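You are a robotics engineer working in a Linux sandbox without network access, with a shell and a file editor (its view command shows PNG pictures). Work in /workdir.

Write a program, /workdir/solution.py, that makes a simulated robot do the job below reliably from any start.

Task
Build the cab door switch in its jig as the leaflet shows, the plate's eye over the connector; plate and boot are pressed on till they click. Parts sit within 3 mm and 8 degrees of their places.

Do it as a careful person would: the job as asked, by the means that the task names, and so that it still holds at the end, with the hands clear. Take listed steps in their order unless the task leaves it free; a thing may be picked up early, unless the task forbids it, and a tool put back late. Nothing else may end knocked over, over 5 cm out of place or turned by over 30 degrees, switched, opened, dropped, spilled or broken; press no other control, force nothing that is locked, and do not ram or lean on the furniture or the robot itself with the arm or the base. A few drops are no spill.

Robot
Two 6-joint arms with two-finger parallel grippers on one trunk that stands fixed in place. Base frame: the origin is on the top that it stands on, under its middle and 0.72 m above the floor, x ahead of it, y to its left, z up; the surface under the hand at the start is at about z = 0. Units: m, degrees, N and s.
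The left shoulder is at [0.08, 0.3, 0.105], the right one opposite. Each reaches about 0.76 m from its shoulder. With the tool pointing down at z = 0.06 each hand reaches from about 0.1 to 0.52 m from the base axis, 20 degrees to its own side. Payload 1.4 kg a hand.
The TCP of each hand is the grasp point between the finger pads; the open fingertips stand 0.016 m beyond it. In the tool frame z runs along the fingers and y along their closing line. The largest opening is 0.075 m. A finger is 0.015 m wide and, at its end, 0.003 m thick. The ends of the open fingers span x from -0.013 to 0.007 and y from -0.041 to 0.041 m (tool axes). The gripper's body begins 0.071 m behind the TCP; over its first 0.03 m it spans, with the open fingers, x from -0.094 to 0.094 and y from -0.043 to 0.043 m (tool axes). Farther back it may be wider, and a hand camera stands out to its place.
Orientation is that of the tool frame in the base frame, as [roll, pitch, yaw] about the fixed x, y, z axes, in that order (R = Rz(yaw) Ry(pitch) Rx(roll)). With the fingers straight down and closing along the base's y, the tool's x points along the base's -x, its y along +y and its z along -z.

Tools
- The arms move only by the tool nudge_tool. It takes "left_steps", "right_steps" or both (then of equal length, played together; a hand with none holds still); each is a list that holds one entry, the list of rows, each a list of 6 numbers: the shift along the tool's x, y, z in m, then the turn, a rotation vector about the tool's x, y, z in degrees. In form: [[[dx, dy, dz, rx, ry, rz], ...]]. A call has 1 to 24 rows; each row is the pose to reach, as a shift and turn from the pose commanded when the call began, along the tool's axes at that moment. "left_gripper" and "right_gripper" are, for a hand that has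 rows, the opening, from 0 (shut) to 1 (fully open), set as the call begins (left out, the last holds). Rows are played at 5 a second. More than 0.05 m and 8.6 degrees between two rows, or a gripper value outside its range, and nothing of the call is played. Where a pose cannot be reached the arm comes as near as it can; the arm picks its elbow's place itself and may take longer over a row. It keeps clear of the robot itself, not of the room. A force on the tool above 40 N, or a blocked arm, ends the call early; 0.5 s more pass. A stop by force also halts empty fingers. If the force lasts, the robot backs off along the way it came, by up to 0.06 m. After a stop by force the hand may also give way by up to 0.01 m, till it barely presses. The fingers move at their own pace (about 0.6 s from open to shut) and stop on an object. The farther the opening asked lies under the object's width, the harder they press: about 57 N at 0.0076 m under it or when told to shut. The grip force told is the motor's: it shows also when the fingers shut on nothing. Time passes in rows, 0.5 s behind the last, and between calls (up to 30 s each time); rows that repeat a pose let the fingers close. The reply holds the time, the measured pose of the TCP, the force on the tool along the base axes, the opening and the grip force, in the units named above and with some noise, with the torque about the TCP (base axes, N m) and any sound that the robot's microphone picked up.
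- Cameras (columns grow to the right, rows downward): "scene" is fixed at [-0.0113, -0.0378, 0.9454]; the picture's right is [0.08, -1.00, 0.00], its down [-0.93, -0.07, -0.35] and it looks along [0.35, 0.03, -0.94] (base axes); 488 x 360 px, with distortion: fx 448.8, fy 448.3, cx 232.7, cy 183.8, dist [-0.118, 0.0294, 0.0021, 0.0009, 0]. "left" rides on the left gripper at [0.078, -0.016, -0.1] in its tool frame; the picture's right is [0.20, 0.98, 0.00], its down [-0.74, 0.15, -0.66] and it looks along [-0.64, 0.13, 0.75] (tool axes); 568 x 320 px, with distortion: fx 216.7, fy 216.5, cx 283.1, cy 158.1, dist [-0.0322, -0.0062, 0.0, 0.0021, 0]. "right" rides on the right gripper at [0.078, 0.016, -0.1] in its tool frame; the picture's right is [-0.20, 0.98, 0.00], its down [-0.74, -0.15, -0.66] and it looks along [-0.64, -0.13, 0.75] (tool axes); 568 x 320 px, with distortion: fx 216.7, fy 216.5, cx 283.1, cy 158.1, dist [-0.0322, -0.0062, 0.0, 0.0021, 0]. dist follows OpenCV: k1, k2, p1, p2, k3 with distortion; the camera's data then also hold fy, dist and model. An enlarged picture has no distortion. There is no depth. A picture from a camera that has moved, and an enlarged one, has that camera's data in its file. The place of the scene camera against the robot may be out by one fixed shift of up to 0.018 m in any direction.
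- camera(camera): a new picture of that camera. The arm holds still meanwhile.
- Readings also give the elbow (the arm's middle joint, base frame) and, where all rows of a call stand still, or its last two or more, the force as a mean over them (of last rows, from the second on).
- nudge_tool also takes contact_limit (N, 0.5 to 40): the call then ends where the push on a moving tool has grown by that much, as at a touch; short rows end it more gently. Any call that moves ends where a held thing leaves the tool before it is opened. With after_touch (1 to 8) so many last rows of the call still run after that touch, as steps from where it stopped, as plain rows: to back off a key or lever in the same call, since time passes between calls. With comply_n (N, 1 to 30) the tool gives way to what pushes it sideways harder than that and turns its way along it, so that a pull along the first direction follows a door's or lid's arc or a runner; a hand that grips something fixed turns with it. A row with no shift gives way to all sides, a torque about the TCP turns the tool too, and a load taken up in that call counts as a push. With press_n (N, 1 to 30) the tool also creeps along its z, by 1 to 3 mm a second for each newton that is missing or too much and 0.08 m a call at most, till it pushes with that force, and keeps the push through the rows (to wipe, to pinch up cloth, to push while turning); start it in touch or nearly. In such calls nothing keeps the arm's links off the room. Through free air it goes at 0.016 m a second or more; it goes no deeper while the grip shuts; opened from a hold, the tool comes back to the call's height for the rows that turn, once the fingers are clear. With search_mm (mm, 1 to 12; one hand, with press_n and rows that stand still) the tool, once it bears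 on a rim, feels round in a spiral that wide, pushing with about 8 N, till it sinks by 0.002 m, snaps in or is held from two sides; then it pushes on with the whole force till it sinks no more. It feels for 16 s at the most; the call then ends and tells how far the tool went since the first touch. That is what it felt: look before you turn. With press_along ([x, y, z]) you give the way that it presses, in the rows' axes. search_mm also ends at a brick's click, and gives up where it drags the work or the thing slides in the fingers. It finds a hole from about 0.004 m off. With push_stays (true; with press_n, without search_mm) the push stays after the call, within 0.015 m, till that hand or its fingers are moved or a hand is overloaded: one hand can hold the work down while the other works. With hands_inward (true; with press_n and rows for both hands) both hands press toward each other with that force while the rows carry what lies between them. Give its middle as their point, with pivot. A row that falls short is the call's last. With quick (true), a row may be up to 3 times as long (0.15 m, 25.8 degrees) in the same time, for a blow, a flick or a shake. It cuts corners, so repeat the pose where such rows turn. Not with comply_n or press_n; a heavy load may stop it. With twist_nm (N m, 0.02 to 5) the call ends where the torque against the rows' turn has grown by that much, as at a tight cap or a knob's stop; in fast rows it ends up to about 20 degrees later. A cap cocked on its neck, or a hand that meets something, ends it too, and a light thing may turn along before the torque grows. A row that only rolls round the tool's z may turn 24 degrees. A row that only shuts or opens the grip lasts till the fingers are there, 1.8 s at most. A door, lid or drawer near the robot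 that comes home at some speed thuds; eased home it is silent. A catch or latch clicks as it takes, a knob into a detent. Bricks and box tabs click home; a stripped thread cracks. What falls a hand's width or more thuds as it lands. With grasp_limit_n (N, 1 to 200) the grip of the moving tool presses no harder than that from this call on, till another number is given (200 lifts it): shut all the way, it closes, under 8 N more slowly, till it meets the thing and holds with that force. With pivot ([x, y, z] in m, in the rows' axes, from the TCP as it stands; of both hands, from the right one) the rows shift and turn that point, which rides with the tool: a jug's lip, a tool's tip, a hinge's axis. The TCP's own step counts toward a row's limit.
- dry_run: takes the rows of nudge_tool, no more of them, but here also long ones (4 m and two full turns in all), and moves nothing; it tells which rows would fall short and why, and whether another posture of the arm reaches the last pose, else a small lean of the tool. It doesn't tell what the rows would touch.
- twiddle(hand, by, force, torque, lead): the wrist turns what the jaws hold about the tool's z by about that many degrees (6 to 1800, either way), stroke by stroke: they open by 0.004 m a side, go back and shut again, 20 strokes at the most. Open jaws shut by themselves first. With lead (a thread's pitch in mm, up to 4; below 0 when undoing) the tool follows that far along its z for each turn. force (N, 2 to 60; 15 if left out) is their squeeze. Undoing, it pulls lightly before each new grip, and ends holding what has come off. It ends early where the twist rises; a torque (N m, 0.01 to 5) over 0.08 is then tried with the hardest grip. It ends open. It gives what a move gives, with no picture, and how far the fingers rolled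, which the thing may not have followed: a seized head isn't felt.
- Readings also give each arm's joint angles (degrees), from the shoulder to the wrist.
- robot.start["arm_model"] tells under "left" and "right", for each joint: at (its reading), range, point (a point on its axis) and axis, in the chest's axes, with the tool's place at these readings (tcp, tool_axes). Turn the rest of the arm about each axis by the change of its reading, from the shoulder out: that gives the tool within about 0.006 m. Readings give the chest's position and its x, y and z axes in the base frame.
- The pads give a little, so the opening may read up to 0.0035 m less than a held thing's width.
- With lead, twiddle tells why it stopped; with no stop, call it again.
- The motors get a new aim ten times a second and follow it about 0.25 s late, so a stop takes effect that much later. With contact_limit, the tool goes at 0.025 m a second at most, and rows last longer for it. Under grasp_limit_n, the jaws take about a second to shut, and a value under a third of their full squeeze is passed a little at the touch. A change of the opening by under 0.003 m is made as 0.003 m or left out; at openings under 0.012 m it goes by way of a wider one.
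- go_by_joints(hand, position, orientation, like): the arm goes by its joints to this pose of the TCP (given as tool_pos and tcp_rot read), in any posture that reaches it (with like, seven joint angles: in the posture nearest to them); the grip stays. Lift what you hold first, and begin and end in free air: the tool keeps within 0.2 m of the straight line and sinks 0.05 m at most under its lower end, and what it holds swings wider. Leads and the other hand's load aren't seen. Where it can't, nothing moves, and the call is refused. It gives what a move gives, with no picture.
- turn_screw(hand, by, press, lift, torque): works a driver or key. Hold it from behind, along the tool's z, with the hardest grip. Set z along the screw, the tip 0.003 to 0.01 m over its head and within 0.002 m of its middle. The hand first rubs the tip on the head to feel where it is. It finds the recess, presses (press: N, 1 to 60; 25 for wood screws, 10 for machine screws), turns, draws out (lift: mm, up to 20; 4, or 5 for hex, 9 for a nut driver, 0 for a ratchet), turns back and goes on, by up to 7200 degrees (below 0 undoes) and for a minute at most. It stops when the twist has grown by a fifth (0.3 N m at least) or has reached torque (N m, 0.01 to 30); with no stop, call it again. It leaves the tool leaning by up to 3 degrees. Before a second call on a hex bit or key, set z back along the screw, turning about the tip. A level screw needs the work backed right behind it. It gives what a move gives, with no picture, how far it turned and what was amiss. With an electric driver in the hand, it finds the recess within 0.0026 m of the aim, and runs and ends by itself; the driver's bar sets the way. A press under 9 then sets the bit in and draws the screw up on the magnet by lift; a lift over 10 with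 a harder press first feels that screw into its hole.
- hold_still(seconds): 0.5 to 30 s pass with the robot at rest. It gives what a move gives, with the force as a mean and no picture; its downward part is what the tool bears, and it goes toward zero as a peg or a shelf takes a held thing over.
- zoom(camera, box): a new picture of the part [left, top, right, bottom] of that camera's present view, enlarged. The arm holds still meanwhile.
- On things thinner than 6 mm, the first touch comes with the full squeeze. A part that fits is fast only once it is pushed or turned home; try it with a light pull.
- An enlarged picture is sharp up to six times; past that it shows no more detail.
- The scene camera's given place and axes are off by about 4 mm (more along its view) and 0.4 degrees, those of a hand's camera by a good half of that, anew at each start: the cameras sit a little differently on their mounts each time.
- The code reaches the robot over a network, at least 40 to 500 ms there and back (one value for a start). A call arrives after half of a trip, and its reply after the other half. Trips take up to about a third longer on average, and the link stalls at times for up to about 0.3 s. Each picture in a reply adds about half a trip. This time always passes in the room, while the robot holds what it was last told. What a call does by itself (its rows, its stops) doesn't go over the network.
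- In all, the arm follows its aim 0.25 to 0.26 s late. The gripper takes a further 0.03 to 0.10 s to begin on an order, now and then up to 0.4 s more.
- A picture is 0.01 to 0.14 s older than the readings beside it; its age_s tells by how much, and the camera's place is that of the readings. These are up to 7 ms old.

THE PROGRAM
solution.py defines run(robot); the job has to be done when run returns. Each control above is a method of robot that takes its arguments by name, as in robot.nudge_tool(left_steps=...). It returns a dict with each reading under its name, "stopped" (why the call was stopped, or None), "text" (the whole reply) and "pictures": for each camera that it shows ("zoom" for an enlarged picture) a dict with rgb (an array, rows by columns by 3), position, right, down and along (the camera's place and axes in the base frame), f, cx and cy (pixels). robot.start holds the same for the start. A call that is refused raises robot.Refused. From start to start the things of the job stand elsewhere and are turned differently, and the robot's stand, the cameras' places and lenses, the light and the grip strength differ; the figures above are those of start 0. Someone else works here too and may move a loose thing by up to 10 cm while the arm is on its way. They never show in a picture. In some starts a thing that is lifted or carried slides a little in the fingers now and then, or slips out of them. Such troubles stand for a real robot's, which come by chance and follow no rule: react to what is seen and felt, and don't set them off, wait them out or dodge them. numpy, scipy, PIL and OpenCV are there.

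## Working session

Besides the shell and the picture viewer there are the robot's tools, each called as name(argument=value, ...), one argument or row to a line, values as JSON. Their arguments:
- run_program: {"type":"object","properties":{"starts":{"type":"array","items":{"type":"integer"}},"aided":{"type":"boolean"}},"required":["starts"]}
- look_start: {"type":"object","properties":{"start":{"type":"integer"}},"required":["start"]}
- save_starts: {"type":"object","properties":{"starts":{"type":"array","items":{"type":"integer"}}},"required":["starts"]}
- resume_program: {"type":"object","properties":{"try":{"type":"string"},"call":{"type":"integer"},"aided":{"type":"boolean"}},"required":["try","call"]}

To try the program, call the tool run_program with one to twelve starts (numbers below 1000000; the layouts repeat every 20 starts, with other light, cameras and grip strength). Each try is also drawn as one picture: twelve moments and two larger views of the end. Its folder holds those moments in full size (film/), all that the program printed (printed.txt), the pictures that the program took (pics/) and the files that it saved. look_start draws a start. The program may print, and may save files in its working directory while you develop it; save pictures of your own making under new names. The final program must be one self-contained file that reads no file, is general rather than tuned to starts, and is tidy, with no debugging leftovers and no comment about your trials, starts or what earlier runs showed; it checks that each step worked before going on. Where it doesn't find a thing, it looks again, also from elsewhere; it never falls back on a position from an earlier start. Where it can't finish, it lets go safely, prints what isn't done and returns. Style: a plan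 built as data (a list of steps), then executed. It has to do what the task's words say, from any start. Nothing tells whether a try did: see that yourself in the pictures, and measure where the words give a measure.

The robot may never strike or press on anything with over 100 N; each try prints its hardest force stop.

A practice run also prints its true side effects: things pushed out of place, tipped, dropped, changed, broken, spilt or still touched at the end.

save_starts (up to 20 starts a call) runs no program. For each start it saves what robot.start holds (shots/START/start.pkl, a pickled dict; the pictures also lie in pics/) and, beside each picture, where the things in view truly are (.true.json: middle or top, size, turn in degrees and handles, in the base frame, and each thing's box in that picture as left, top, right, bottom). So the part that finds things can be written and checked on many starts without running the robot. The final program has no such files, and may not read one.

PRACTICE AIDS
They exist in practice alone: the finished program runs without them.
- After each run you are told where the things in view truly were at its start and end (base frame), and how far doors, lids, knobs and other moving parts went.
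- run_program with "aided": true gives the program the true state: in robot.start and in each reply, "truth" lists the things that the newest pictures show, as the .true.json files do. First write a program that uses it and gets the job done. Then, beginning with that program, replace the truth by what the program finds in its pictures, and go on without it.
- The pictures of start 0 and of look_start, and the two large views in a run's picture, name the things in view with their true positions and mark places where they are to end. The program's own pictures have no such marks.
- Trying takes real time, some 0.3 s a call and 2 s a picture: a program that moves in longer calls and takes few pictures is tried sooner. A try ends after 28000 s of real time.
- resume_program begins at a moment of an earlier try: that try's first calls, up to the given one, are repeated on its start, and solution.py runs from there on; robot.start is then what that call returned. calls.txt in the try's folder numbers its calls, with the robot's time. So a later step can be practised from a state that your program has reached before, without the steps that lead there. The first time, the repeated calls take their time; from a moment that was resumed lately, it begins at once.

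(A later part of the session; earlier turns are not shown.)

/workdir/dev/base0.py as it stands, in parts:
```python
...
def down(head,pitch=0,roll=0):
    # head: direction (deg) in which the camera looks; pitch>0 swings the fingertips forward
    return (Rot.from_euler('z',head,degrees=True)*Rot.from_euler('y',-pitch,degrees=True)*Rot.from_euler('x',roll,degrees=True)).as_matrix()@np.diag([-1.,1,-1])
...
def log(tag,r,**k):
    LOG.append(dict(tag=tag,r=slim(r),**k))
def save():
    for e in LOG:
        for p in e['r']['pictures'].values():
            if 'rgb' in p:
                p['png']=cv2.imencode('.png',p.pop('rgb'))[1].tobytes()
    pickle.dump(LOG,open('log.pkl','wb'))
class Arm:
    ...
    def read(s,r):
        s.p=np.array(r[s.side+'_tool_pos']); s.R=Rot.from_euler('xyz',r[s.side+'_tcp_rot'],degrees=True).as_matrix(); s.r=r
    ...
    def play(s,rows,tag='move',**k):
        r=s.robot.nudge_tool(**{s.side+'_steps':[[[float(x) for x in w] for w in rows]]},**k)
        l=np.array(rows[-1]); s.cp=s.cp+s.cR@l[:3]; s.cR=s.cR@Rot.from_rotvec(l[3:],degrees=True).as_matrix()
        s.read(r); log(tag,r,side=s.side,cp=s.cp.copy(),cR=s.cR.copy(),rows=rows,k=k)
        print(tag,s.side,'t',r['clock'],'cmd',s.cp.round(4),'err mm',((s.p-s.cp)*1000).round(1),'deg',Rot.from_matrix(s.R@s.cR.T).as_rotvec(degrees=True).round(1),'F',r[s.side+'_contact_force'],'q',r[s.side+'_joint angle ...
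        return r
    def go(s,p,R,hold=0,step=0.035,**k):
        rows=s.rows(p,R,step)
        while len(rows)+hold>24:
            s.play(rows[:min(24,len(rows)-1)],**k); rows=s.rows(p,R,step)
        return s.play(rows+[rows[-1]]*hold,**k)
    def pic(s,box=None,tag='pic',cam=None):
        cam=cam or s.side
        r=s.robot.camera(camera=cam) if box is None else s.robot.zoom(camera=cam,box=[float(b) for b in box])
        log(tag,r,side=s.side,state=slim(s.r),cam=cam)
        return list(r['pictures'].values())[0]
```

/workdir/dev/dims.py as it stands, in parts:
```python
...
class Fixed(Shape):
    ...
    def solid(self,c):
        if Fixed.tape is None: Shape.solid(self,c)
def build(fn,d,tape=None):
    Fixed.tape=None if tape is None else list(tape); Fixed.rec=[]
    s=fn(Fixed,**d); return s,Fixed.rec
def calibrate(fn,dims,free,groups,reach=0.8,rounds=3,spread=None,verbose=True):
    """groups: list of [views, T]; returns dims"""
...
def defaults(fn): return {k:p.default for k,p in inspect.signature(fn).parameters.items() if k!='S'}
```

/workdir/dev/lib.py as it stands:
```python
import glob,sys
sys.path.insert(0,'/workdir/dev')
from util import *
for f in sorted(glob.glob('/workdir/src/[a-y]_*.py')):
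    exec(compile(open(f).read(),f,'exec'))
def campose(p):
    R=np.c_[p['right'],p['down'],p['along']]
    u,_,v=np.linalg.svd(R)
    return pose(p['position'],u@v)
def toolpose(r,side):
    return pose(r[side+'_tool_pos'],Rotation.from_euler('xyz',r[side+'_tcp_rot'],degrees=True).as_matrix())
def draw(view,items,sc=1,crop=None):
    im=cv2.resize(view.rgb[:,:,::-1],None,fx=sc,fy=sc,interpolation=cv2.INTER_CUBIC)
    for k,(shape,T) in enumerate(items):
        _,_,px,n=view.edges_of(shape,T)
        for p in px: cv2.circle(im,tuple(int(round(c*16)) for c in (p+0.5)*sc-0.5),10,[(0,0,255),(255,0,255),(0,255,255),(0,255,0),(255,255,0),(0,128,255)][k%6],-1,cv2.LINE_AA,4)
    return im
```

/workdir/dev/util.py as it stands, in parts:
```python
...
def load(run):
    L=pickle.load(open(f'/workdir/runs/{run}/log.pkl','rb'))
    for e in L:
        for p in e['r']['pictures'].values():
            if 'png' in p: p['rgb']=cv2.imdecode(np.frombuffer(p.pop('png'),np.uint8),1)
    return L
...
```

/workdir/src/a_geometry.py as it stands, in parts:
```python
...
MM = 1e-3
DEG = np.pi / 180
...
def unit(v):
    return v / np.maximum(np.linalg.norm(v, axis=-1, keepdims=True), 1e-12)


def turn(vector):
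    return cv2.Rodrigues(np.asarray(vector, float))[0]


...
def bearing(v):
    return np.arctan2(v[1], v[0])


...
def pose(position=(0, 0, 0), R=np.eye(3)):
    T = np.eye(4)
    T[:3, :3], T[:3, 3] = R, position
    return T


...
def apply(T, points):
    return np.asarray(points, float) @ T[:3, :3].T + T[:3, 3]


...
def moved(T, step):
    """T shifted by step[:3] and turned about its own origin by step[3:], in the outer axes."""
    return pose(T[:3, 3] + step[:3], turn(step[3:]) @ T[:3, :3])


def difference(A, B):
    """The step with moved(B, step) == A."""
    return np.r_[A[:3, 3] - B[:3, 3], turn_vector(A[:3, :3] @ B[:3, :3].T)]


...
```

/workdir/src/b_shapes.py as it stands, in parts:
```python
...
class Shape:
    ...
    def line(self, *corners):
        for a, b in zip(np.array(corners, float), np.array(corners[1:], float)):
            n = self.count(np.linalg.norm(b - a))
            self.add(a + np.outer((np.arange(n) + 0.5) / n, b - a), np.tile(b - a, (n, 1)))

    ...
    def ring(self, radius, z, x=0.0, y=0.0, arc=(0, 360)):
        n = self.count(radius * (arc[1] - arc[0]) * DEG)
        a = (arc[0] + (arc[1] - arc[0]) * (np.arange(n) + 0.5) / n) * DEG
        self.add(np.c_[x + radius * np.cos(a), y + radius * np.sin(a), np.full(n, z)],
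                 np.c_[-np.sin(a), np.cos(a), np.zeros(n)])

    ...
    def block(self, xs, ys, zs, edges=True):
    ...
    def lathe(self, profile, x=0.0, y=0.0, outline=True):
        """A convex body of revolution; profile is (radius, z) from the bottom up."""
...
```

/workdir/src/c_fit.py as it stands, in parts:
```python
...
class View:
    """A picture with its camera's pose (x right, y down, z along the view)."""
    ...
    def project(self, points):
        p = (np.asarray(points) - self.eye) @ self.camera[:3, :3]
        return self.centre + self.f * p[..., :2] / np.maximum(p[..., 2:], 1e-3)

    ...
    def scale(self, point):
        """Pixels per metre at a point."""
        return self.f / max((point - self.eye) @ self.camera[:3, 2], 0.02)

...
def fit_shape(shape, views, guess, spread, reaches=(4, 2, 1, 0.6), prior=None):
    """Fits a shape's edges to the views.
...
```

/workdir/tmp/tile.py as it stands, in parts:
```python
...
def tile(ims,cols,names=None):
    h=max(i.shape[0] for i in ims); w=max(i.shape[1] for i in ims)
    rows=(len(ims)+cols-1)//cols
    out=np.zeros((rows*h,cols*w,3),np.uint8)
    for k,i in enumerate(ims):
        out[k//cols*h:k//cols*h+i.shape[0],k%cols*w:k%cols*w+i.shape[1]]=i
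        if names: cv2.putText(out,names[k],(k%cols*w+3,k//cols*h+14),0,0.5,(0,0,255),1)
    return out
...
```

View /workdir/tmp/a.png

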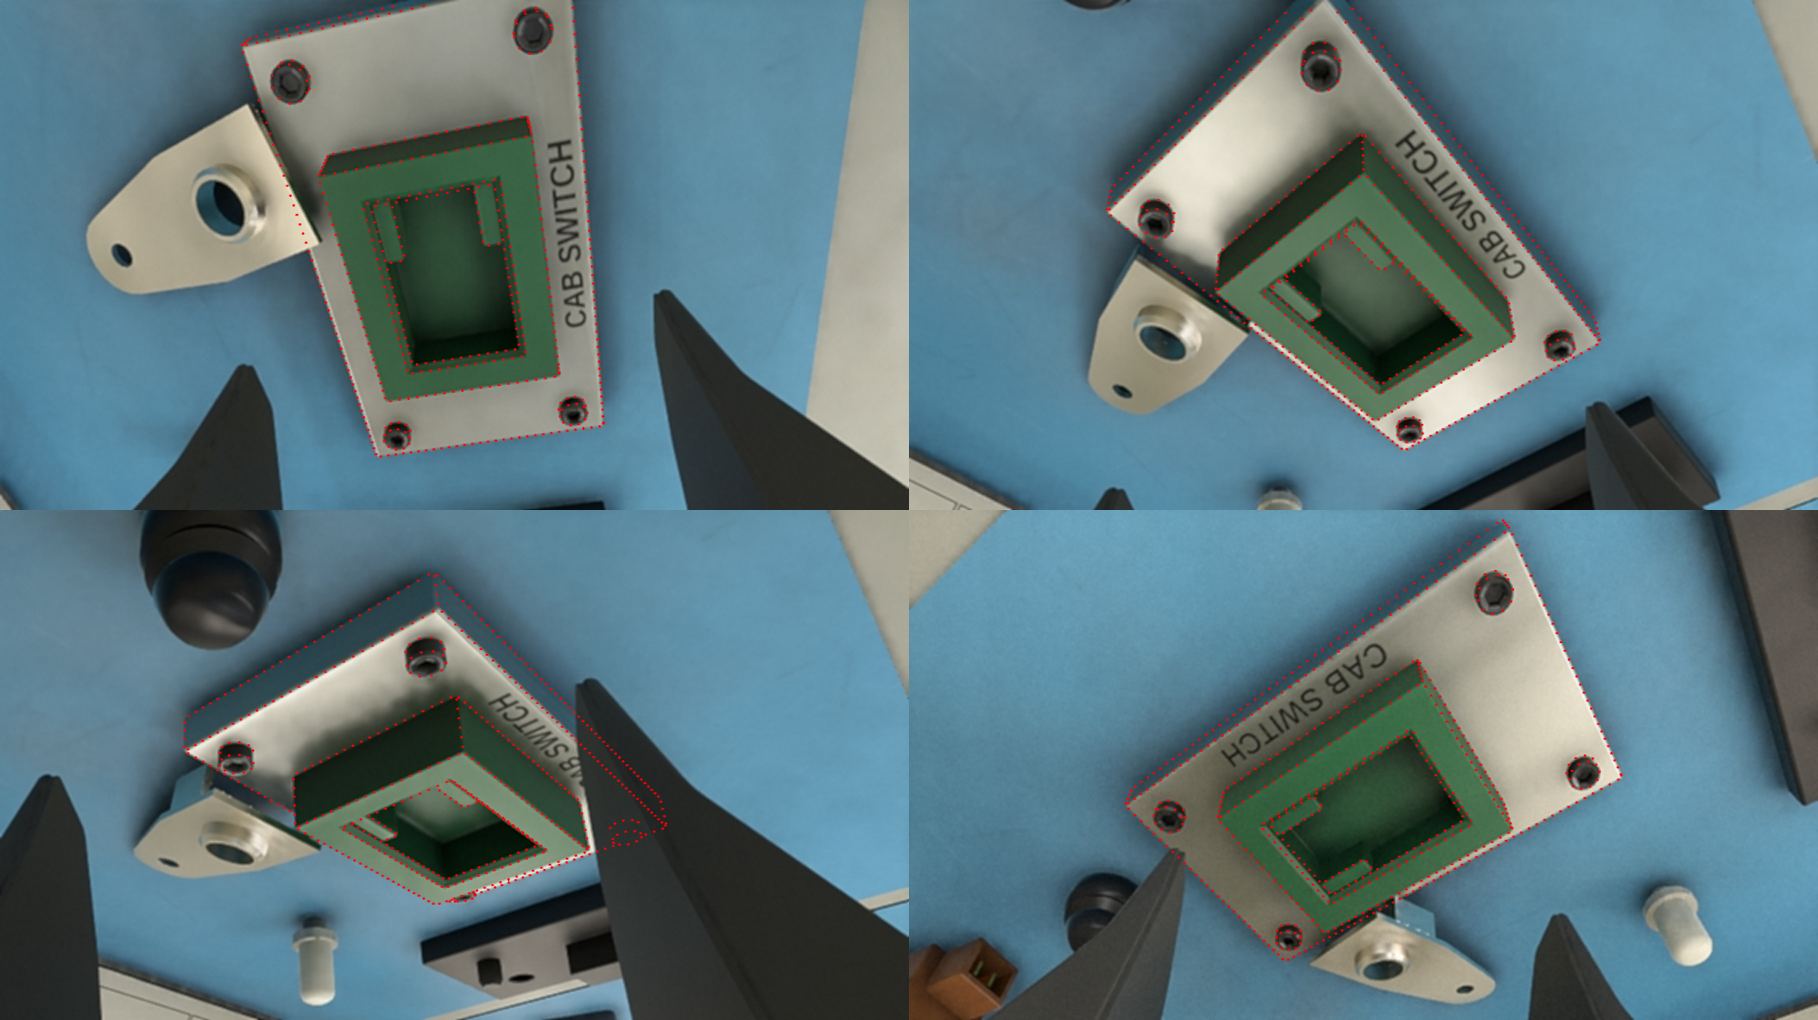

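```bash
cd /workdir; cat >> dev/dims.py <<'E'
def housing_fn(S,hx=14,hy=14,hz=36,cx=30,cy=9,c0=2,c1=20,r0=8.5,r1=10,ch=1.5,w=1.5):
    s=S(1.5)
    s.block((-hx,hx),(-hy,hy),(0,hz)); s.block((hx,cx),(-cy,cy),(c0,c1))
    s.ring(r1,hz); s.ring(r0,hz-ch)
    s.line((cx,-cy+w,c0+w),(cx,cy-w,c0+w),(cx,cy-w,c1-w),(cx,-cy+w,c1-w),(cx,-cy+w,c0+w))
    return s
def plate_fn(S,x0=-16,x1=15,hy=16,ex=42,er=11,hr=3,t=1.5,cr=8.5,ci=6.5,cz=6.5,ct=7.5,cm=5,ta=-9,tb=9,ty=17.4,tz=-9):
    s=S(1.2)
    a=np.arctan2(hy,x1-ex)-np.arccos(er/np.hypot(hy,x1-ex))
    tx,tyy=ex+er*np.cos(a),er*np.sin(a)
    for z in (0,t):
        s.line((tx,tyy,z),(x1,hy,z),(x0,hy,z),(x0,-hy,z),(x1,-hy,z),(tx,-tyy,z))
        s.ring(er,z,ex,0,(-a/DEG,a/DEG))
    b=np.linspace(-a,a,9)
    s.solid([(x,y,z) for z in (0,t) for x,y in [(x0,hy),(x0,-hy),(x1,hy),(x1,-hy)]+list(zip(ex+er*np.cos(b),er*np.sin(b)))])
    s.ring(hr,t,ex); s.ring(ci,cz); s.ring(ct,cz); s.ring(cr,t)
    s.lathe([(cr,t),(cr,cm),(ct,cz)])
    for k in (-1,1):
        s.line((ta,k*ty,0),(ta,k*ty,tz),(tb,k*ty,tz),(tb,k*ty,0))
        s.block((ta,tb),(k*(ty-1),k*ty),(tz,0),False)
    return s
def plunger_fn(S,pr=4.5,z1=5.5,z2=8.5,fr=8,sr=5.8,z3=27,r4=5.2,z4=29.3,r5=3,z5=31):
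    s=S(1.0)
    s.lathe([(pr,0),(pr,z1)]); s.lathe([(fr,z1),(fr,z2)]); s.lathe([(sr,z2),(sr,z3),(r4,z4),(r5,z5),(0,z5)])
    s.ring(fr,z1); s.ring(fr,z2); s.ring(r5,z5) if 0 else None
    return s
BZ=[0,1.5,4,7,9,11,13,15,17,19,20.5]
def boot_fn(S,r0=12,r1=12.8,r2=13,r3=12.6,r4=12,r5=10.5,r6=9.6,r7=9,r8=8,r9=6.5,r10=4.5,top=22):
    s=S(1.0)
    p=list(zip([r0,r1,r2,r3,r4,r5,r6,r7,r8,r9,r10],BZ))+[(0,top)]
    s.lathe(p[:6]); s.lathe(p[5:]); s.ring(r0,0)
    return s
def spring_fn(S,r=7,h=25):
    s=S(1.0); s.lathe([(r,0),(r,h)]); s.ring(r,0); s.ring(r,h); return s
E
cat > tmp/j4.py <<'E'
exec(open('/workdir/dev/dims.py').read())
L=load('005_start12')
d,Js=pickle.load(open('tmp/jig5.pkl','rb'))
K=1.032
J=pose([0.21,0.02,0.0],turn(-90*DEG*Z))
V={}
for i,e in enumerate(L):
    if e['tag']=='jig':
        C=inv(Js[i])@campose(pic(e)); C[:3,3]*=K; cam=J@C
    elif 'cam' in e and e['tag']!='full':
        V.setdefault(e['tag'],{})[i]=View(pic(e),cam)
rng=np.random.default_rng(0)
ims=[]
for n,fn,p,yaw,pitch,use in (('brown switch housing',housing_fn,[0.196,-0.159,0],81,0,None),('steel switch plate',plate_fn,[0.264,-0.014,0.014],17,14,None),('white plunger',plunger_fn,[0.309,0.071,0],0,0,(6,14)),('black rubber boot',boot_fn,[0.208,-0.081,0],0,0,(60,)),('coil spring',spring_fn,[0.3,-0.094,0],0,0,(13,50,76))):
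    vs=[v for i,v in V[n].items() if i not in (use or ())]
    dm=defaults(fn); shape=build(fn,dm)[0]; best=None
    T=pose(p,turn(yaw*DEG*Z)@turn(pitch*DEG*Y))
    sp=[0.01]*3+[10*DEG]*3 if fn is plate_fn else [0.01,0.01,0.001,0.5*DEG,0.5*DEG,10*DEG]
    for k in range(15):
        f=fit_shape(shape,vs,moved(T,np.r_[rng.normal(0,0.004,2),0,0,0,0]),sp,(6,4,3,2,1,0.6))
        if best is None or f.score>best.score: best=f
    groups=[[[v],best.pose] for v in vs] if 0 else [[vs,best.pose]]
    spread=[50]*6 if fn is plate_fn else [50,50,0.01,0.01,0.01,50]
    if fn is not plate_fn:
        groups[0][1]=pose([*best.pose[:2,3],0],turn(bearing(best.pose[:3,0])*Z))
    dm=calibrate(fn,dm,list(dm),groups,reach=1.5,rounds=3,spread=spread,verbose=False)
    dm=calibrate(fn,dm,list(dm),groups,reach=0.7,rounds=3,spread=spread)
    T=groups[0][1]; print(n,best.score,T[:3,3].round(4),Rotation.from_matrix(T[:3,:3]).as_euler('xyz',degrees=True).round(1))
    shape=build(fn,dm)[0]
    for v in (vs+vs)[:4]:
        c=v.project(apply(T,shape.corners.mean(0))); r=0.038*v.scale(T[:3,3])*(1 if fn in(plate_fn,housing_fn) else 0.55); sc=230/r
        im=draw(v,[(shape,T)],sc); ims.append(cv2.getRectSubPix(im,(460,380),tuple(float(a) for a in c*sc)))
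cv2.imwrite('tmp/a.png',tile(ims,4))
E
time python3 tmp/j4.py
```

```text
{'hx': 14.06, 'hy': 14.36, 'hz': 36.59, 'cx': 30.46, 'cy': 9.25, 'c0': 0.8, 'c1': 19.0, 'r0': 8.5, 'r1': 9.74, 'ch': 1.5, 'w': 1.69} mad 0.135
brown switch housing 0.3753808653260207 [ 1.877e-01 -1.602e-01 -1.000e-04] [-0.5 -0.6 81.6]
{'x0': -17.68, 'x1': 14.5, 'hy': 17.18, 'ex': 43.63, 'er': 11.51, 'hr': 3.22, 't': 2.11, 'cr': 9.3, 'ci': 6.75, 'cz': 7.37, 'ct': 6.75, 'cm': 3.54, 'ta': -9.14, 'tb': 9.39, 'ty': 17.63, 'tz': -9.67} mad 0.07
steel switch plate 0.3739358218729535 [ 0.2597 -0.01    0.0146] [10.9 14.7 16.6]
{'pr': 4.1, 'z1': 6.76, 'z2': 10.48, 'fr': 8.44, 'sr': 6.25, 'z3': 29.5, 'r4': 5.43, 'z4': 31.3, 'r5': 3.82, 'z5': 31.98} mad 0.149
white plunger 0.4128843338213763 [ 0.3047  0.0785 -0.    ] [ 0.  -0.  -0.2]
{'r0': 12.59, 'r1': 12.99, 'r2': 13.26, 'r3': 13.53, 'r4': 13.06, 'r5': 11.07, 'r6': 10.55, 'r7': 9.97, 'r8': 7.83, 'r9': 6.39, 'r10': 4.62, 'top': 22.0} mad 0.169
black rubber boot 0.475177304964539 [ 0.1993 -0.08   -0.    ] [ 0. -0. -0.]
{'r': 7.04, 'h': 24.68} mad 0.11
coil spring 0.8095238095238095 [ 0.2959 -0.0937  0.0006] [-0.  -0.   8.6]
real	0m9.083s
user	0m12.444s
sys	0m0.220s
```

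View /workdir/tmp/a.png

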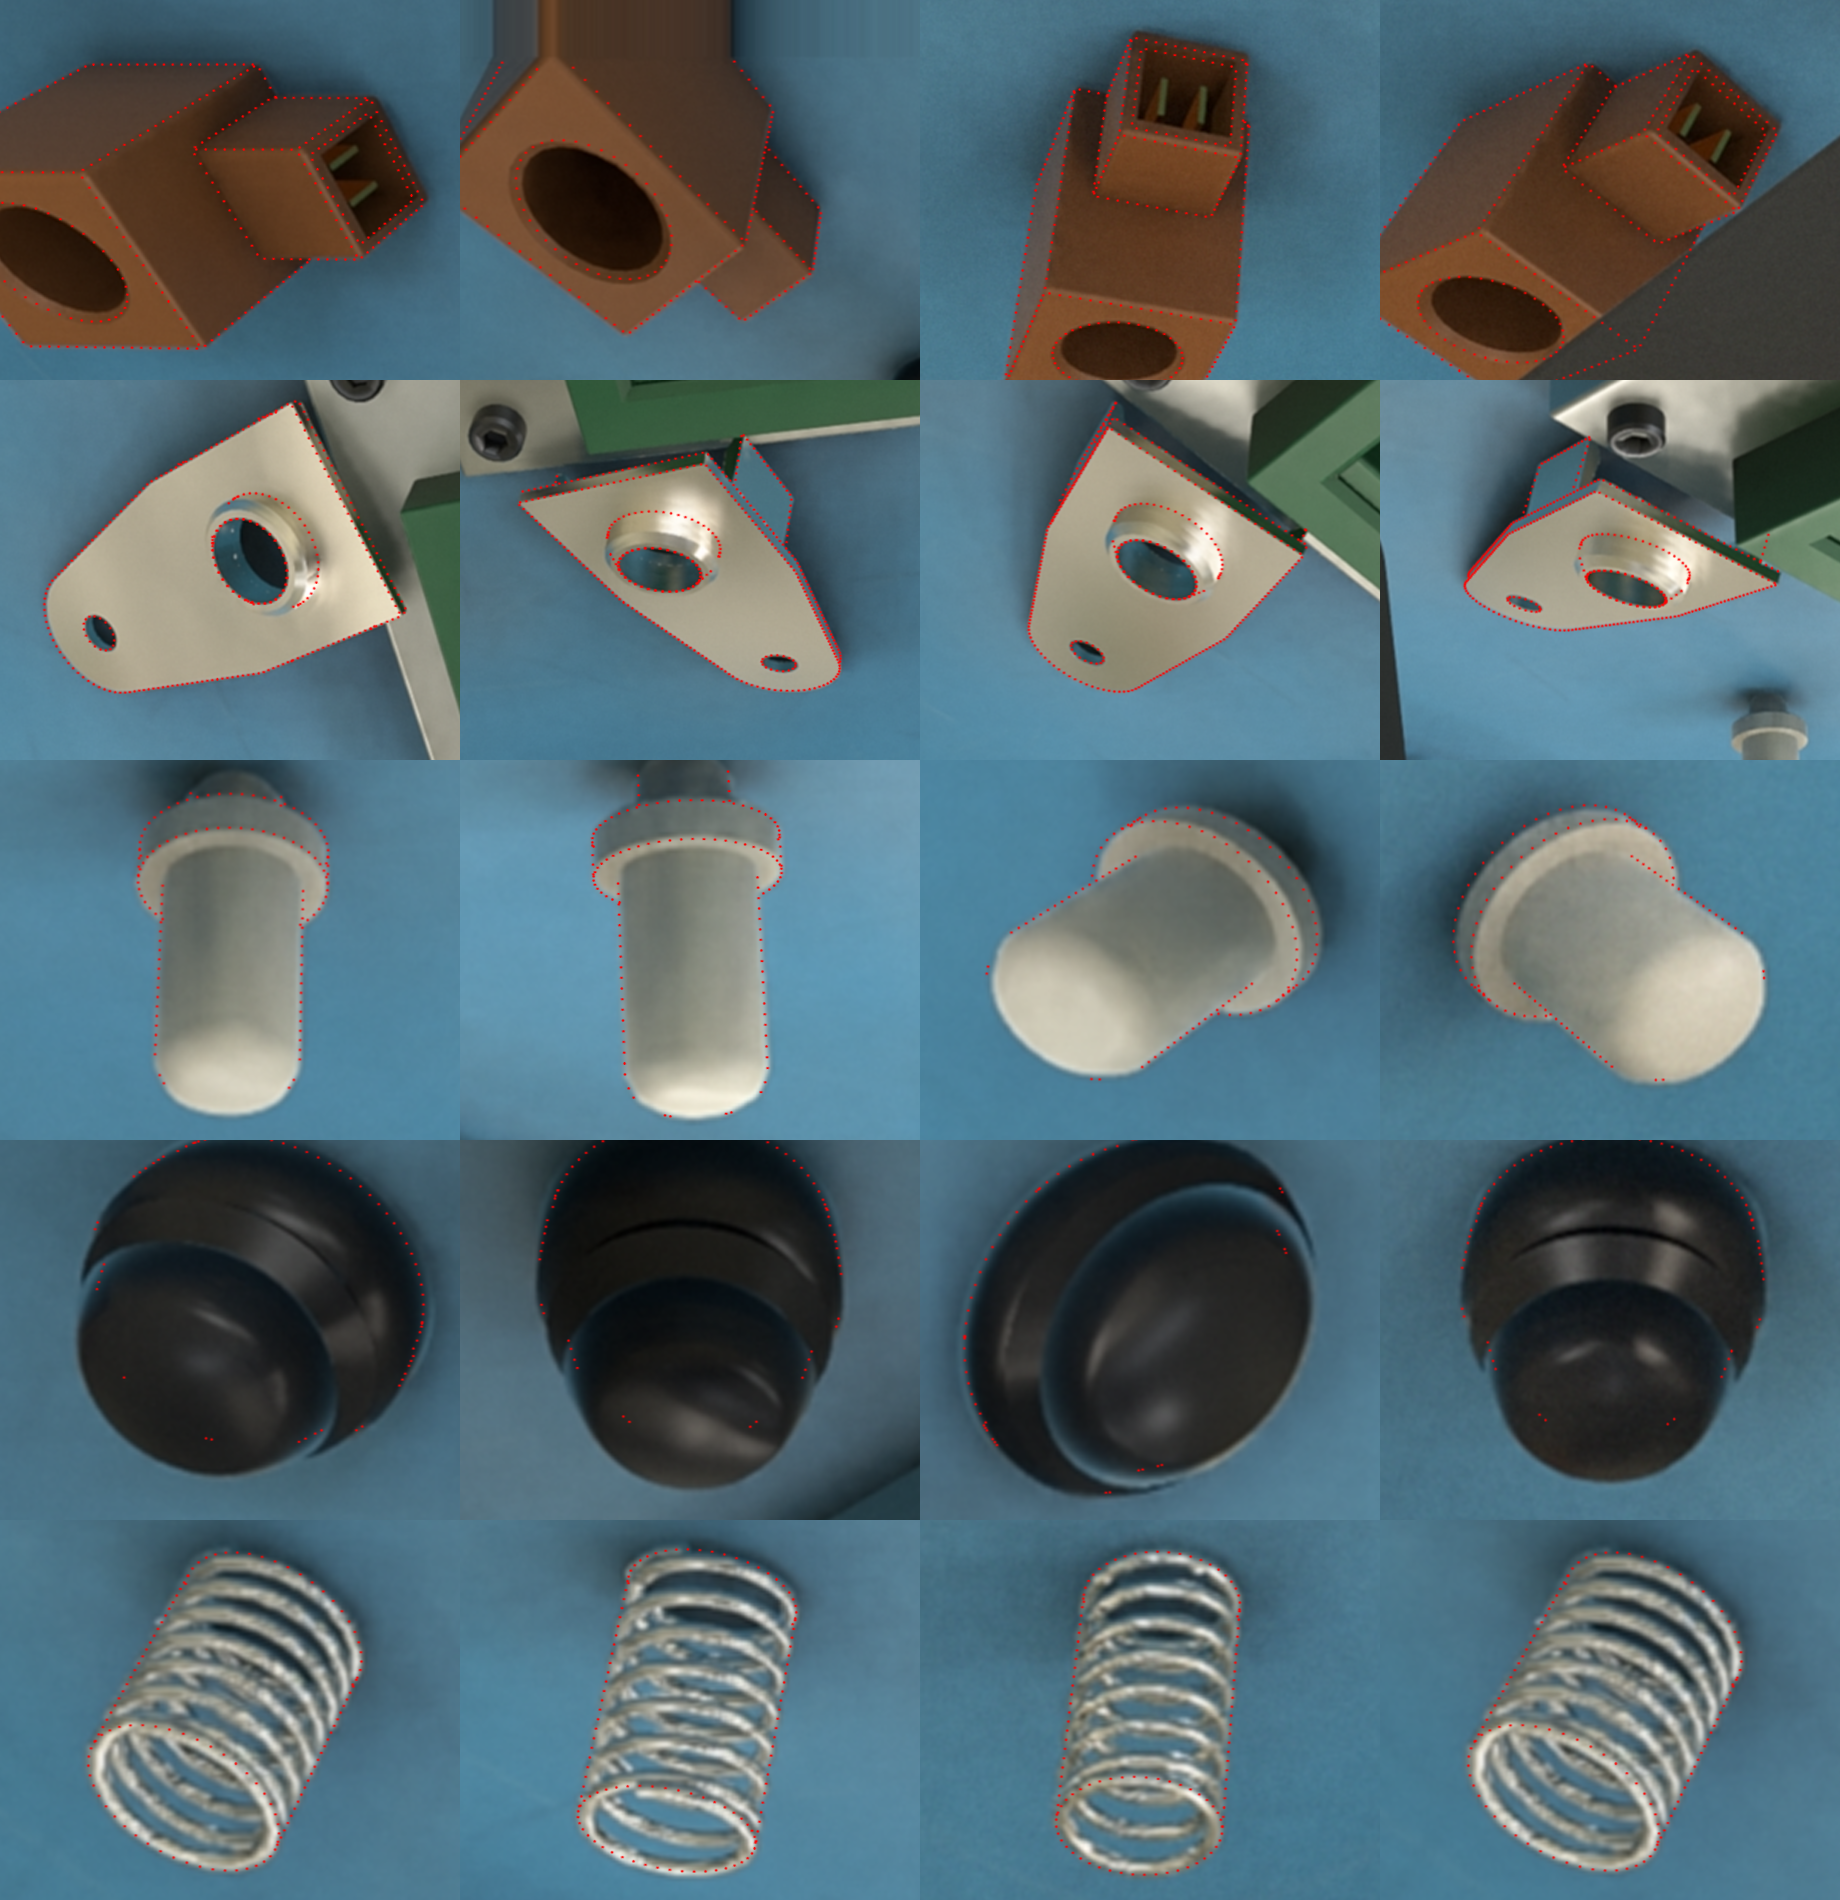

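```bash
cd /workdir; cat > tmp/k1.py <<'E'
exec(open('/workdir/dev/dims.py').read())
np.set_printoptions(suppress=True,linewidth=200)
L=load('005_start12')
d,Js=pickle.load(open('tmp/jig5.pkl','rb'))
st=L[0]['r']
U=[0,1,3,4,5,6]
def fk(m,q):
    T=np.eye(4)
    for j,a in zip(U,q):
        R=turn(unit(np.array(m['axis'][j]))*(a-m['at'][j]*DEG)); p=np.array(m['point'][j])+[0,0,0.105]
        T=T@pose(p-R@p,R)
    u,_,v=np.linalg.svd(np.array(m['tool_axes']).T)
    return T@pose(np.array(m['tcp'])+[0,0,0.105],u@v)
S=[MM]*3+[DEG]*3
for side in ('right','left'):
    m=st['arm_model'][side]
    data=[]
    for i,e in enumerate(L):
        if e['tag']=='jig' and e['side']==side:
            r=e['state']; q=np.array(r[side+'_joint angles'])[U]*DEG; T=toolpose(r,side)
            C=campose(pic(e)); M=inv(T)@C
            print(i,(difference(fk(m,q),T)/S).round(2),'mount',(M[:3,3]*1000).round(1))
            q=least_squares(lambda q:difference(fk(m,q),T)/S,q).x
            data.append((q,M,inv(Js[i])@C, (least_squares(lambda q:difference(fk(m,q),pose(L[i-1]['cp'],L[i-1]['cR']))/S,q).x-q)))
    M=data[0][1]
    def res(x):
        J=pose([x[0],x[1],x[2]],turn(x[3]*Z)); out=[]
        for q,_,CJ,e in data:
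            Cp=fk(m,q+x[4:10])@moved(M,x[10:16])
            out.append(difference(inv(J@CJ)@J,inv(Cp)@J)/S*[1,1,1,3,3,3])
        return np.r_[np.concatenate(out),x[4:10]/DEG/3,x[10:16]/S/[2,2,2,.2,.2,.2],x[2]/MM/1]
    s=least_squares(res,np.r_[0.21,0.02,0,-90*DEG,np.zeros(12)])
    print(side,'jig',s.x[:3].round(4),s.x[3]/DEG,'dq',(s.x[4:10]/DEG).round(2),'mount',(s.x[10:]/S).round(2))
    print(np.c_[(s.fun[:60].reshape(-1,6)/[1,1,1,3,3,3]).round(2),(np.array([a[0] for a in data])/DEG).round(0)])
E
python3 tmp/k1.py
```

```text
5 [-0.11 -0.16  0.1  -0.05  0.06 -0.01] mount [  78.    16.3 -101.2]
9 [-0.04  0.11  0.29  0.09  0.03 -0.01] mount [  77.7   15.9 -101. ]
11 [-0.14  0.3   0.28  0.06 -0.06  0.09] mount [  78.1   16.5 -100.9]
18 [ 0.04 -0.26 -0.15  0.04  0.05 -0.11] mount [  78.1   16.6 -100.9]
20 [ 0.51 -0.13  0.24  0.02 -0.01 -0.03] mount [  77.7   15.8 -101. ]
25 [ 0.14  0.04 -0.06  0.01 -0.02  0.01] mount [  77.6   16.  -100.6]
32 [ 0.01  0.37  0.29  0.09 -0.09  0.05] mount [  78.2   16.3 -101.2]
34 [ 0.1   0.28 -0.16  0.03  0.04  0.02] mount [  78.3   15.9 -100.8]
39 [-0.34  0.26 -0.04  0.02  0.01  0.03] mount [  77.9   16.  -101.3]
41 [ 0.4  -0.28  0.23 -0.01 -0.01 -0.04] mount [  77.8   16.4 -101. ]
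right jig [ 0.2159  0.0126 -0.0001] -89.55874425050594 dq [-0.    0.68  1.1   0.21  1.51 -1.83] mount [-0.97 -0.42 -2.94 -0.02 -0.1  -0.  ]
[[  0.65   0.1   -0.27  -0.01   0.27  -0.17  67.    25.    82.    73.    90.   -23.  ]
 [ -0.78  -0.51  -0.09   0.38   0.3    0.08  63.    28.    78.    74.    90.    17.  ]
 [ -0.54  -0.13   0.02   0.33  -0.12  -0.05  59.    24.    85.    73.    90.    58.  ]
 [  0.11  -0.44   0.32  -0.32  -0.27  -0.29  58.    16.    94.    70.    90.   102.  ]
 [  0.64   0.07   0.91  -0.16   0.04   0.16  65.    -0.   104.    57.    92.     5.  ]
 [ -0.02  -0.3    0.33  -0.29  -0.4    0.26  62.   -17.   130.    42.    91.     2.  ]
 [  0.54  -0.95   0.07   0.19   0.5   -0.05  61.    30.    69.    88.    75.   -34.  ]
 [ -0.69   1.24  -0.7    0.07  -0.12  -0.36  71.    16.    96.    65.    92.   -73.  ]
 [ -0.36  -0.51  -0.6    0.03  -0.5    0.14  68.    -1.   115.    51.   102.   -48.  ]
 [  0.51   0.75   0.4   -0.16   0.12   0.18  66.    22.    84.    70.    92.    51.  ]]
48 [ 0.09  0.07  0.22  0.02 -0.06  0.  ] mount [  78.2  -16.9 -100.2]
55 [ 0.17  0.13 -0.25  0.    0.03  0.  ] mount [  78.5  -16.4 -100. ]
62 [-0.   -0.04 -0.26  0.03  0.02  0.  ] mount [  78.5  -16.5 -100.2]
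64 [-0.02 -0.09 -0.11  0.11 -0.    0.  ] mount [  78.7  -15.8 -100.4]
66 [-0.21  0.18  0.21 -0.04  0.02 -0.  ] mount [  78.6  -16.5 -100.7]
68 [ 0.03 -0.16  0.1  -0.07  0.03 -0.06] mount [  78.3  -16.3 -100.5]
70 [ 0.3   0.18  0.36 -0.01 -0.01  0.09] mount [  77.6  -16.6 -100.7]
72 [ 0.62  0.2  -0.06  0.07 -0.03  0.12] mount [  78.   -16.2 -100.2]
74 [-0.05  0.04 -0.13  0.06  0.02 -0.01] mount [  77.8  -16.8 -100.3]
81 [-0.08  0.48 -0.18  0.11  0.04 -0.05] mount [  78.6  -16.  -100.4]
left jig [ 0.2261  0.0184 -0.0002] -89.94774768943542 dq [ 0.   -0.01  0.6  -1.61  2.44  0.14] mount [ 5.31 -0.7  -6.47 -0.06 -0.14 -0.  ]
[[ -0.48   0.65  -0.29  -0.09  -0.49  -0.07  64.    16.    93.    70.    90.   -25.  ]
 [  0.7    0.26  -0.26   0.15  -0.17  -0.24  60.    19.    90.    71.    90.    14.  ]
 [  0.28   0.2    0.08   0.01   0.04  -0.05  55.    16.    95.    70.    90.    55.  ]
 [  0.28  -0.28   0.78  -0.01   0.09   0.03  54.     9.   103.    68.    90.    99.  ]
 [ -0.67   0.3    0.39   0.15   0.06  -0.05  61.    -8.   111.    58.    91.     2.  ]
 [  0.37  -0.29   0.9    0.32   0.19   0.13  56.   -25.   135.    45.    89.    -3.  ]
 [ -1.7   -2.1    0.1   -0.02  -0.47   0.09  58.    25.    77.    88.    75.   -39.  ]
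 [  0.35   1.03   0.08  -0.15   0.41   0.48  68.    10.   103.    65.    91.   -78.  ]
 [  1.14  -0.42  -0.1    0.35   0.3    0.    64.    -7.   120.    53.    99.   -55.  ]
 [ -0.37   0.6    0.42  -0.16  -0.01  -0.13  64.    16.    92.    69.    91.    46.  ]]
```

```bash
cd /workdir; cat > dev/e3.py <<'E'
U=[0,1,3,4,5,6]
def fk(m,q):
    T=np.eye(4)
    for j,a in zip(U,q):
        R=turn(unit(np.array(m['axis'][j]))*(a-m['at'][j]*DEG)); p=np.array(m['point'][j])+[0,0,0.105]
        T=T@pose(p-R@p,R)
    u,_,v=np.linalg.svd(np.array(m['tool_axes']).T)
    return T@pose(np.array(m['tcp'])+[0,0,0.105],u@v)
S=np.array([MM]*3+[DEG]*3)
def run(robot):
    log('start',robot.start)
    a=Arm(robot,'right'); m=robot.start['arm_model']['right']
    def ik(T): return least_squares(lambda q:difference(fk(m,q),T)/S,np.array(a.r['right_joint angles'])[U]*DEG).x
    a.go([0.27,-0.297,0.12],down(0))
    a.go([0.24,-0.15,0.12],down(40))
    T=pose([0.21,0.02,0.09],down(70))
    r=robot.go_by_joints(hand='right',position=[0.21,0.02,0.09],orientation=[float(x) for x in Rot.from_matrix(T[:3,:3]).as_euler('xyz',degrees=True)])
    print(r['text']); a.read(r); a.cp,a.cR=T[:3,3],T[:3,:3]
    q0=ik(T)
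    for j in range(6):
        seq=[2.0]+list(np.arange(1.6,-2.01,-0.4))+list(np.arange(-1.8,1.01,0.2))+[0]
        for k,d in enumerate(seq):
            q=q0.copy(); q[j]+=d*DEG; G=fk(m,q)
            a.go(G[:3,3],G[:3,:3],tag=f'j{j}')
            if k%3==0: a.pic([170,10,454,170],f'jig{j}')
    a.go([0.30,-0.16,0.1],down(0))
    for o in (1,0.7,0.45,0.2,0):
        a.play([[0]*6]*4,right_gripper=o); a.pic([100,60,468,267],'finger'); a.pic([284-20-o*85,90,284+20+o*85,90+(40+o*170)*320/568],'tips')
    a.play([[0]*6]*4,right_gripper=0.5)
    a.go([0.24,-0.07,0.1],down(60))
    b=Arm(robot,'left')
    b.go([0.27,0.297,0.12],down(0))
    b.go([0.25,0.14,0.12],down(-70,35))
    b.pic([0,0,568,320],'other'); 
    a.go([0.24,-0.07,0.1],down(0))
    b.pic([0,0,568,320],'other'); 
    b.go([0.25,0.297,0.12],down(0))
    b.go([0.3,0.297,0.1],down(0))
    for o in (1,0.7,0.45,0.2,0):
        b.play([[0]*6]*4,left_gripper=o); b.pic([100,60,468,267],'finger'); b.pic([284-20-o*85,90,284+20+o*85,90+(40+o*170)*320/568],'tips')
    save()
E
cat src/a_geometry.py dev/base0.py dev/e3.py > solution.py
```

```text
(no output)
```

run_program(
  starts=[12],
)

```text
start 12: the program ran to its end; ended at 188 s after 259 calls; force stops 0; side effects: none; picture: runs/006_start12/film.png
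truly, at the start (base frame, m): brown switch housing middle [0.197, -0.151, 0.018], turned 81.0 degrees; coil spring middle [0.3, -0.094, 0.013], turned -131.0 degrees; white plunger middle [0.309, 0.071, 0.015], turned 145.0 degrees; steel switch plate middle [0.282, -0.009, 0.009], turned 17.0 degrees; black rubber boot middle [0.208, -0.081, 0.011], turned 165.0 degrees; grey switch cover middle [0.301, 0.256, 0.008], turned -16.0 degrees; grey switch cover middle [0.292, 0.331, 0.008], turned 6.0 degrees; red thumb screw middle [0.318, 0.44, 0.024], turned -90.0 degrees; red thumb screw middle [0.318, 0.48, 0.024], turned -90.0 degrees; leaflet middle [0.487, 0.5, 0.133], turned -90.0 degrees; grey switch cover middle [0.191, 0.258, 0.008], turned 11.0 degrees; screw holder middle [0.318, 0.5, 0.008], turned -90.0 degrees; grey switch cover middle [0.182, 0.323, 0.008], turned -10.0 degrees; small kit board middle [0.238, 0.145, 0.011], turned -90.0 degrees; red thumb screw middle [0.318, 0.52, 0.024], turned -90.0 degrees; leaflet middle [0.482, -0.013, 0.133], turned -92.0 degrees
truly, at the end (base frame, m): brown switch housing middle [0.197, -0.151, 0.018], turned 81.0 degrees; coil spring middle [0.3, -0.094, 0.013], turned -131.0 degrees; white plunger middle [0.309, 0.071, 0.015], turned 145.0 degrees; steel switch plate middle [0.282, -0.009, 0.009], turned 17.0 degrees; black rubber boot middle [0.208, -0.081, 0.011], turned 165.0 degrees; grey switch cover middle [0.292, 0.331, 0.008], turned 6.0 degrees; grey switch cover middle [0.301, 0.256, 0.008], turned -16.0 degrees; grey switch cover middle [0.191, 0.258, 0.008], turned 11.0 degrees; grey switch cover middle [0.182, 0.323, 0.008], turned -10.0 degrees; red thumb screw middle [0.318, 0.44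, 0.024], turned -90.0 degrees; small kit board middle [0.238, 0.145, 0.011], turned -90.0 degrees; red thumb screw middle [0.318, 0.48, 0.024], turned -90.0 degrees; screw holder middle [0.318, 0.5, 0.008], turned -90.0 degrees; red thumb screw middle [0.318, 0.52, 0.024], turned -90.0 degrees; leaflet middle [0.482, -0.013, 0.133], turned -92.0 degrees; leaflet middle [0.487, 0.5, 0.133], turned -90.0 degrees
truly, parts that move: boot tip slides from 0 (shut) to 4 (open) mm: 0 at the start, 0 to 0 on the way, 0 at the end
 98.7, 71.0, 90.4, 26.3] None
move right t 157.3 cmd [ 0.3  -0.16  0.1 ] err mm [ 0.9  0.9 -1.2] deg [-0.7  0.4  0.1] F [0.6, 0.6, 1.0] q [26.6, 10.9, 0.0, 98.7, 71.1, 90.4, 26.4] None
move right t 159.3 cmd [ 0.3  -0.16  0.1 ] err mm [ 0.7  1.2 -0.9] deg [-0.6  0.3  0.2] F [0.6, 0.4, 1.3] q [26.6, 10.8, 0.0, 98.7, 71.1, 90.4, 26.4] None
move right t 161.3 cmd [ 0.3  -0.16  0.1 ] err mm [ 0.8  1.1 -0.9] deg [-0.6  0.3  0.2] F [1.2, 0.1, 0.2] q [26.6, 10.8, 0.0, 98.8, 71.0, 90.4, 26.4] None
move right t 163.5 cmd [ 0.3  -0.16  0.1 ] err mm [ 0.8  1.  -1. ] deg [-0.6  0.3  0.2] F [0.4, 1.0, 0.2] q [26.6, 10.8, 0.0, 98.8, 71.0, 90.4, 26.4] None
move right t 165.5 cmd [ 0.3  -0.16  0.1 ] err mm [ 0.7  0.9 -1. ] deg [-0.6  0.3  0.2] F [1.4, 0.4, -0.1] q [26.6, 10.8, 0.0, 98.8, 71.0, 90.4, 26.4] None
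move right t 167.7 cmd [ 0.24 -0.07  0.1 ] err mm [-1.3  0.4  1.1] deg [ 0.4  0.  -0.2] F [-0.6, -1.2, 0.3] q [53.1, 13.7, 0.0, 94.6, 71.5, 89.8, -6.7] None
move left t 169.2 cmd [0.27  0.297 0.12 ] err mm [ 2.5  1.4 -0.9] deg [-0.2  0.4  0.2] F [0.6, -0.1, 0.9] q [0.1, -3.0, 0.0, 109.0, 74.5, 89.8, 0.4] None
move left t 171.8 cmd [0.25 0.14 0.12] err mm [1.3 1.5 0.2] deg [0.5 0.4 0.6] F [0.6, -0.2, 0.4] q [31.3, -23.9, 0.0, 127.4, 48.1, 69.5, -32.8] None
move right t 174.3 cmd [ 0.24 -0.07  0.1 ] err mm [-1.8  1.7 -1. ] deg [-0.2  0.6  0.3] F [-0.2, 0.1, 0.0] q [46.1, 11.4, 0.0, 98.0, 71.1, 89.7, 45.8] None
move left t 177.1 cmd [0.25  0.297 0.12 ] err mm [-1.6 -0.7 -0.6] deg [-0.2 -0.1 -0.4] F [0.5, 0.1, 0.0] q [0.8, -8.7, 0.0, 113.9, 74.7, 89.8, 0.5] None
move left t 178.1 cmd [0.3   0.297 0.1  ] err mm [-1.4 -0.7  0.6] deg [-0.2  0.  -0.1] F [-0.9, -0.1, -0.5] q [0.7, 2.6, 0.0, 107.4, 69.9, 89.8, 0.6] None
move left t 179.6 cmd [0.3   0.297 0.1  ] err mm [-1.3 -0.6  0.6] deg [-0.2  0.  -0.1] F [-0.8, -0.8, 0.1] q [0.6, 2.6, 0.0, 107.4, 69.9, 89.8, 0.6] None
move left t 181.6 cmd [0.3   0.297 0.1  ] err mm [-0.8 -0.4  1. ] deg [-0.2 -0.1 -0.1] F [-0.4, -0.2, 0.0] q [0.6, 2.7, 0.0, 107.3, 69.9, 89.8, 0.5] None
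move left t 183.6 cmd [0.3   0.297 0.1  ] err mm [-0.6 -0.6  1.1] deg [-0.2 -0.1 -0.1] F [-0.4, -0.2, -0.2] q [0.6, 2.7, 0.0, 107.3, 69.9, 89.8, 0.6] None
move left t 185.6 cmd [0.3   0.297 0.1  ] err mm [ 0.3 -0.3  1. ] deg [-0.2 -0.1 -0. ] F [-0.5, 0.4, -0.8] q [0.6, 2.8, 0.0, 107.1, 69.9, 89.8, 0.5] None
move left t 187.7 cmd [0.3   0.297 0.1  ] err mm [ 0.3 -0.4  1. ] deg [-0.2 -0.1 -0. ] F [0.2, 0.2, -0.1] q [0.6, 2.8, 0.0, 107.1, 69.9, 89.8, 0.5] None
```

```bash
cd /workdir; head -30 runs/006_start12/printed.txt | cut -c1-160 | tail -26 | head -5; cat > tmp/k2.py <<'E'
exec(open('/workdir/dev/dims.py').read())
exec(open('/workdir/dev/e3.py').read())
import matplotlib; matplotlib.use('Agg'); import matplotlib.pyplot as plt
L=load('006_start12')
d,Js=pickle.load(open('tmp/jig5.pkl','rb')); shape=build(jig_fn,d)[0]
m=L[0]['r']['arm_model']['right']
def ik(T,q): return least_squares(lambda q:difference(fk(m,q),T)/S,q).x
fig,ax=plt.subplots(3,6,figsize=(19,11))
Jw=None; Mq=None
for j in range(6):
    c=[];r=[];t=[];rq=[]
    for i,e in enumerate(L):
        if e['tag']==f'j{j}':
            q0=np.array(e['r']['right_joint angles'])[U]*DEG
            q=ik(toolpose(e['r'],'right'),q0); c.append(ik(pose(e['cp'],e['cR']),q0)); r.append(q); rq.append(q0)
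        if e['tag']==f'jig{j}':
            p=pic(e); C=campose(p); v=View(p,C)
            if Jw is None:
                G=pose([0.212,0.024,0.005],turn(-91*DEG*Z)@turn([-1*DEG,2*DEG,0]))
                rng=np.random.default_rng(0)
                Jw=max((fit_shape(shape,[v],moved(G,np.r_[rng.normal(0,0.004,3),rng.normal(0,1.5*DEG,3)]),[0.01]*3+[4*DEG]*3,(8,5,3,2,1,0.6)) for k in range(20)),key=lambda f:f.score).pose
                Mq=inv(toolpose(e['state'],'right'))@C
            f=fit_shape(shape,[v],Jw,[0.01]*3+[4*DEG]*3,(4,2,1,0.6,0.5))
            Tt=Jw@inv(f.pose)@C@inv(Mq)
            t.append((len(r)-1,least_squares(lambda a:difference(fk(m,a),Tt)/S*[1,1,1,2,2,2],q).x,difference(Tt,toolpose(e['state'],'right'))/S,f.score))
    c=np.array(c)/DEG; r=np.array(r)/DEG; c0=c[-1]
    ax[0,j].plot(c[:,j]-c0[j],r[:,j]-c0[j],'.-'); ax[0,j].plot([-2,2],[-2,2],'k:'); ax[0,j].grid()
    ax[0,j].plot([c[k,j]-c0[j] for k,*_ in t],[a[j]/DEG-c0[j] for k,a,*_ in t],'ro')
    ax[1,j].plot(r-c); ax[1,j].grid()
    ax[2,j].plot([a[0] for a in t],[a[2] for a in t],'.-'); ax[2,j].grid()
ax[2,0].legend('x y z rx ry rz'.split()); ax[1,0].legend(list('123456'))
plt.tight_layout(); plt.savefig('tmp/a.png',dpi=90)
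E
python3 tmp/k2.py
```

```text
left_tcp_rot: [-179.7, -1.2, -179.9]
left_contact_force: [-0.2, -0.7, 0.0]
left_moment: [-0.01, -0.01, 0.01]
left_opening: 0.075
left_grasp_force: 0.0Traceback (most recent call last):
  File "/workdir/tmp/k2.py", line 3, in <module>
    import matplotlib; matplotlib.use('Agg'); import matplotlib.pyplot as plt
    ^^^^^^^^^^^^^^^^^
ModuleNotFoundError: No module named 'matplotlib'
```

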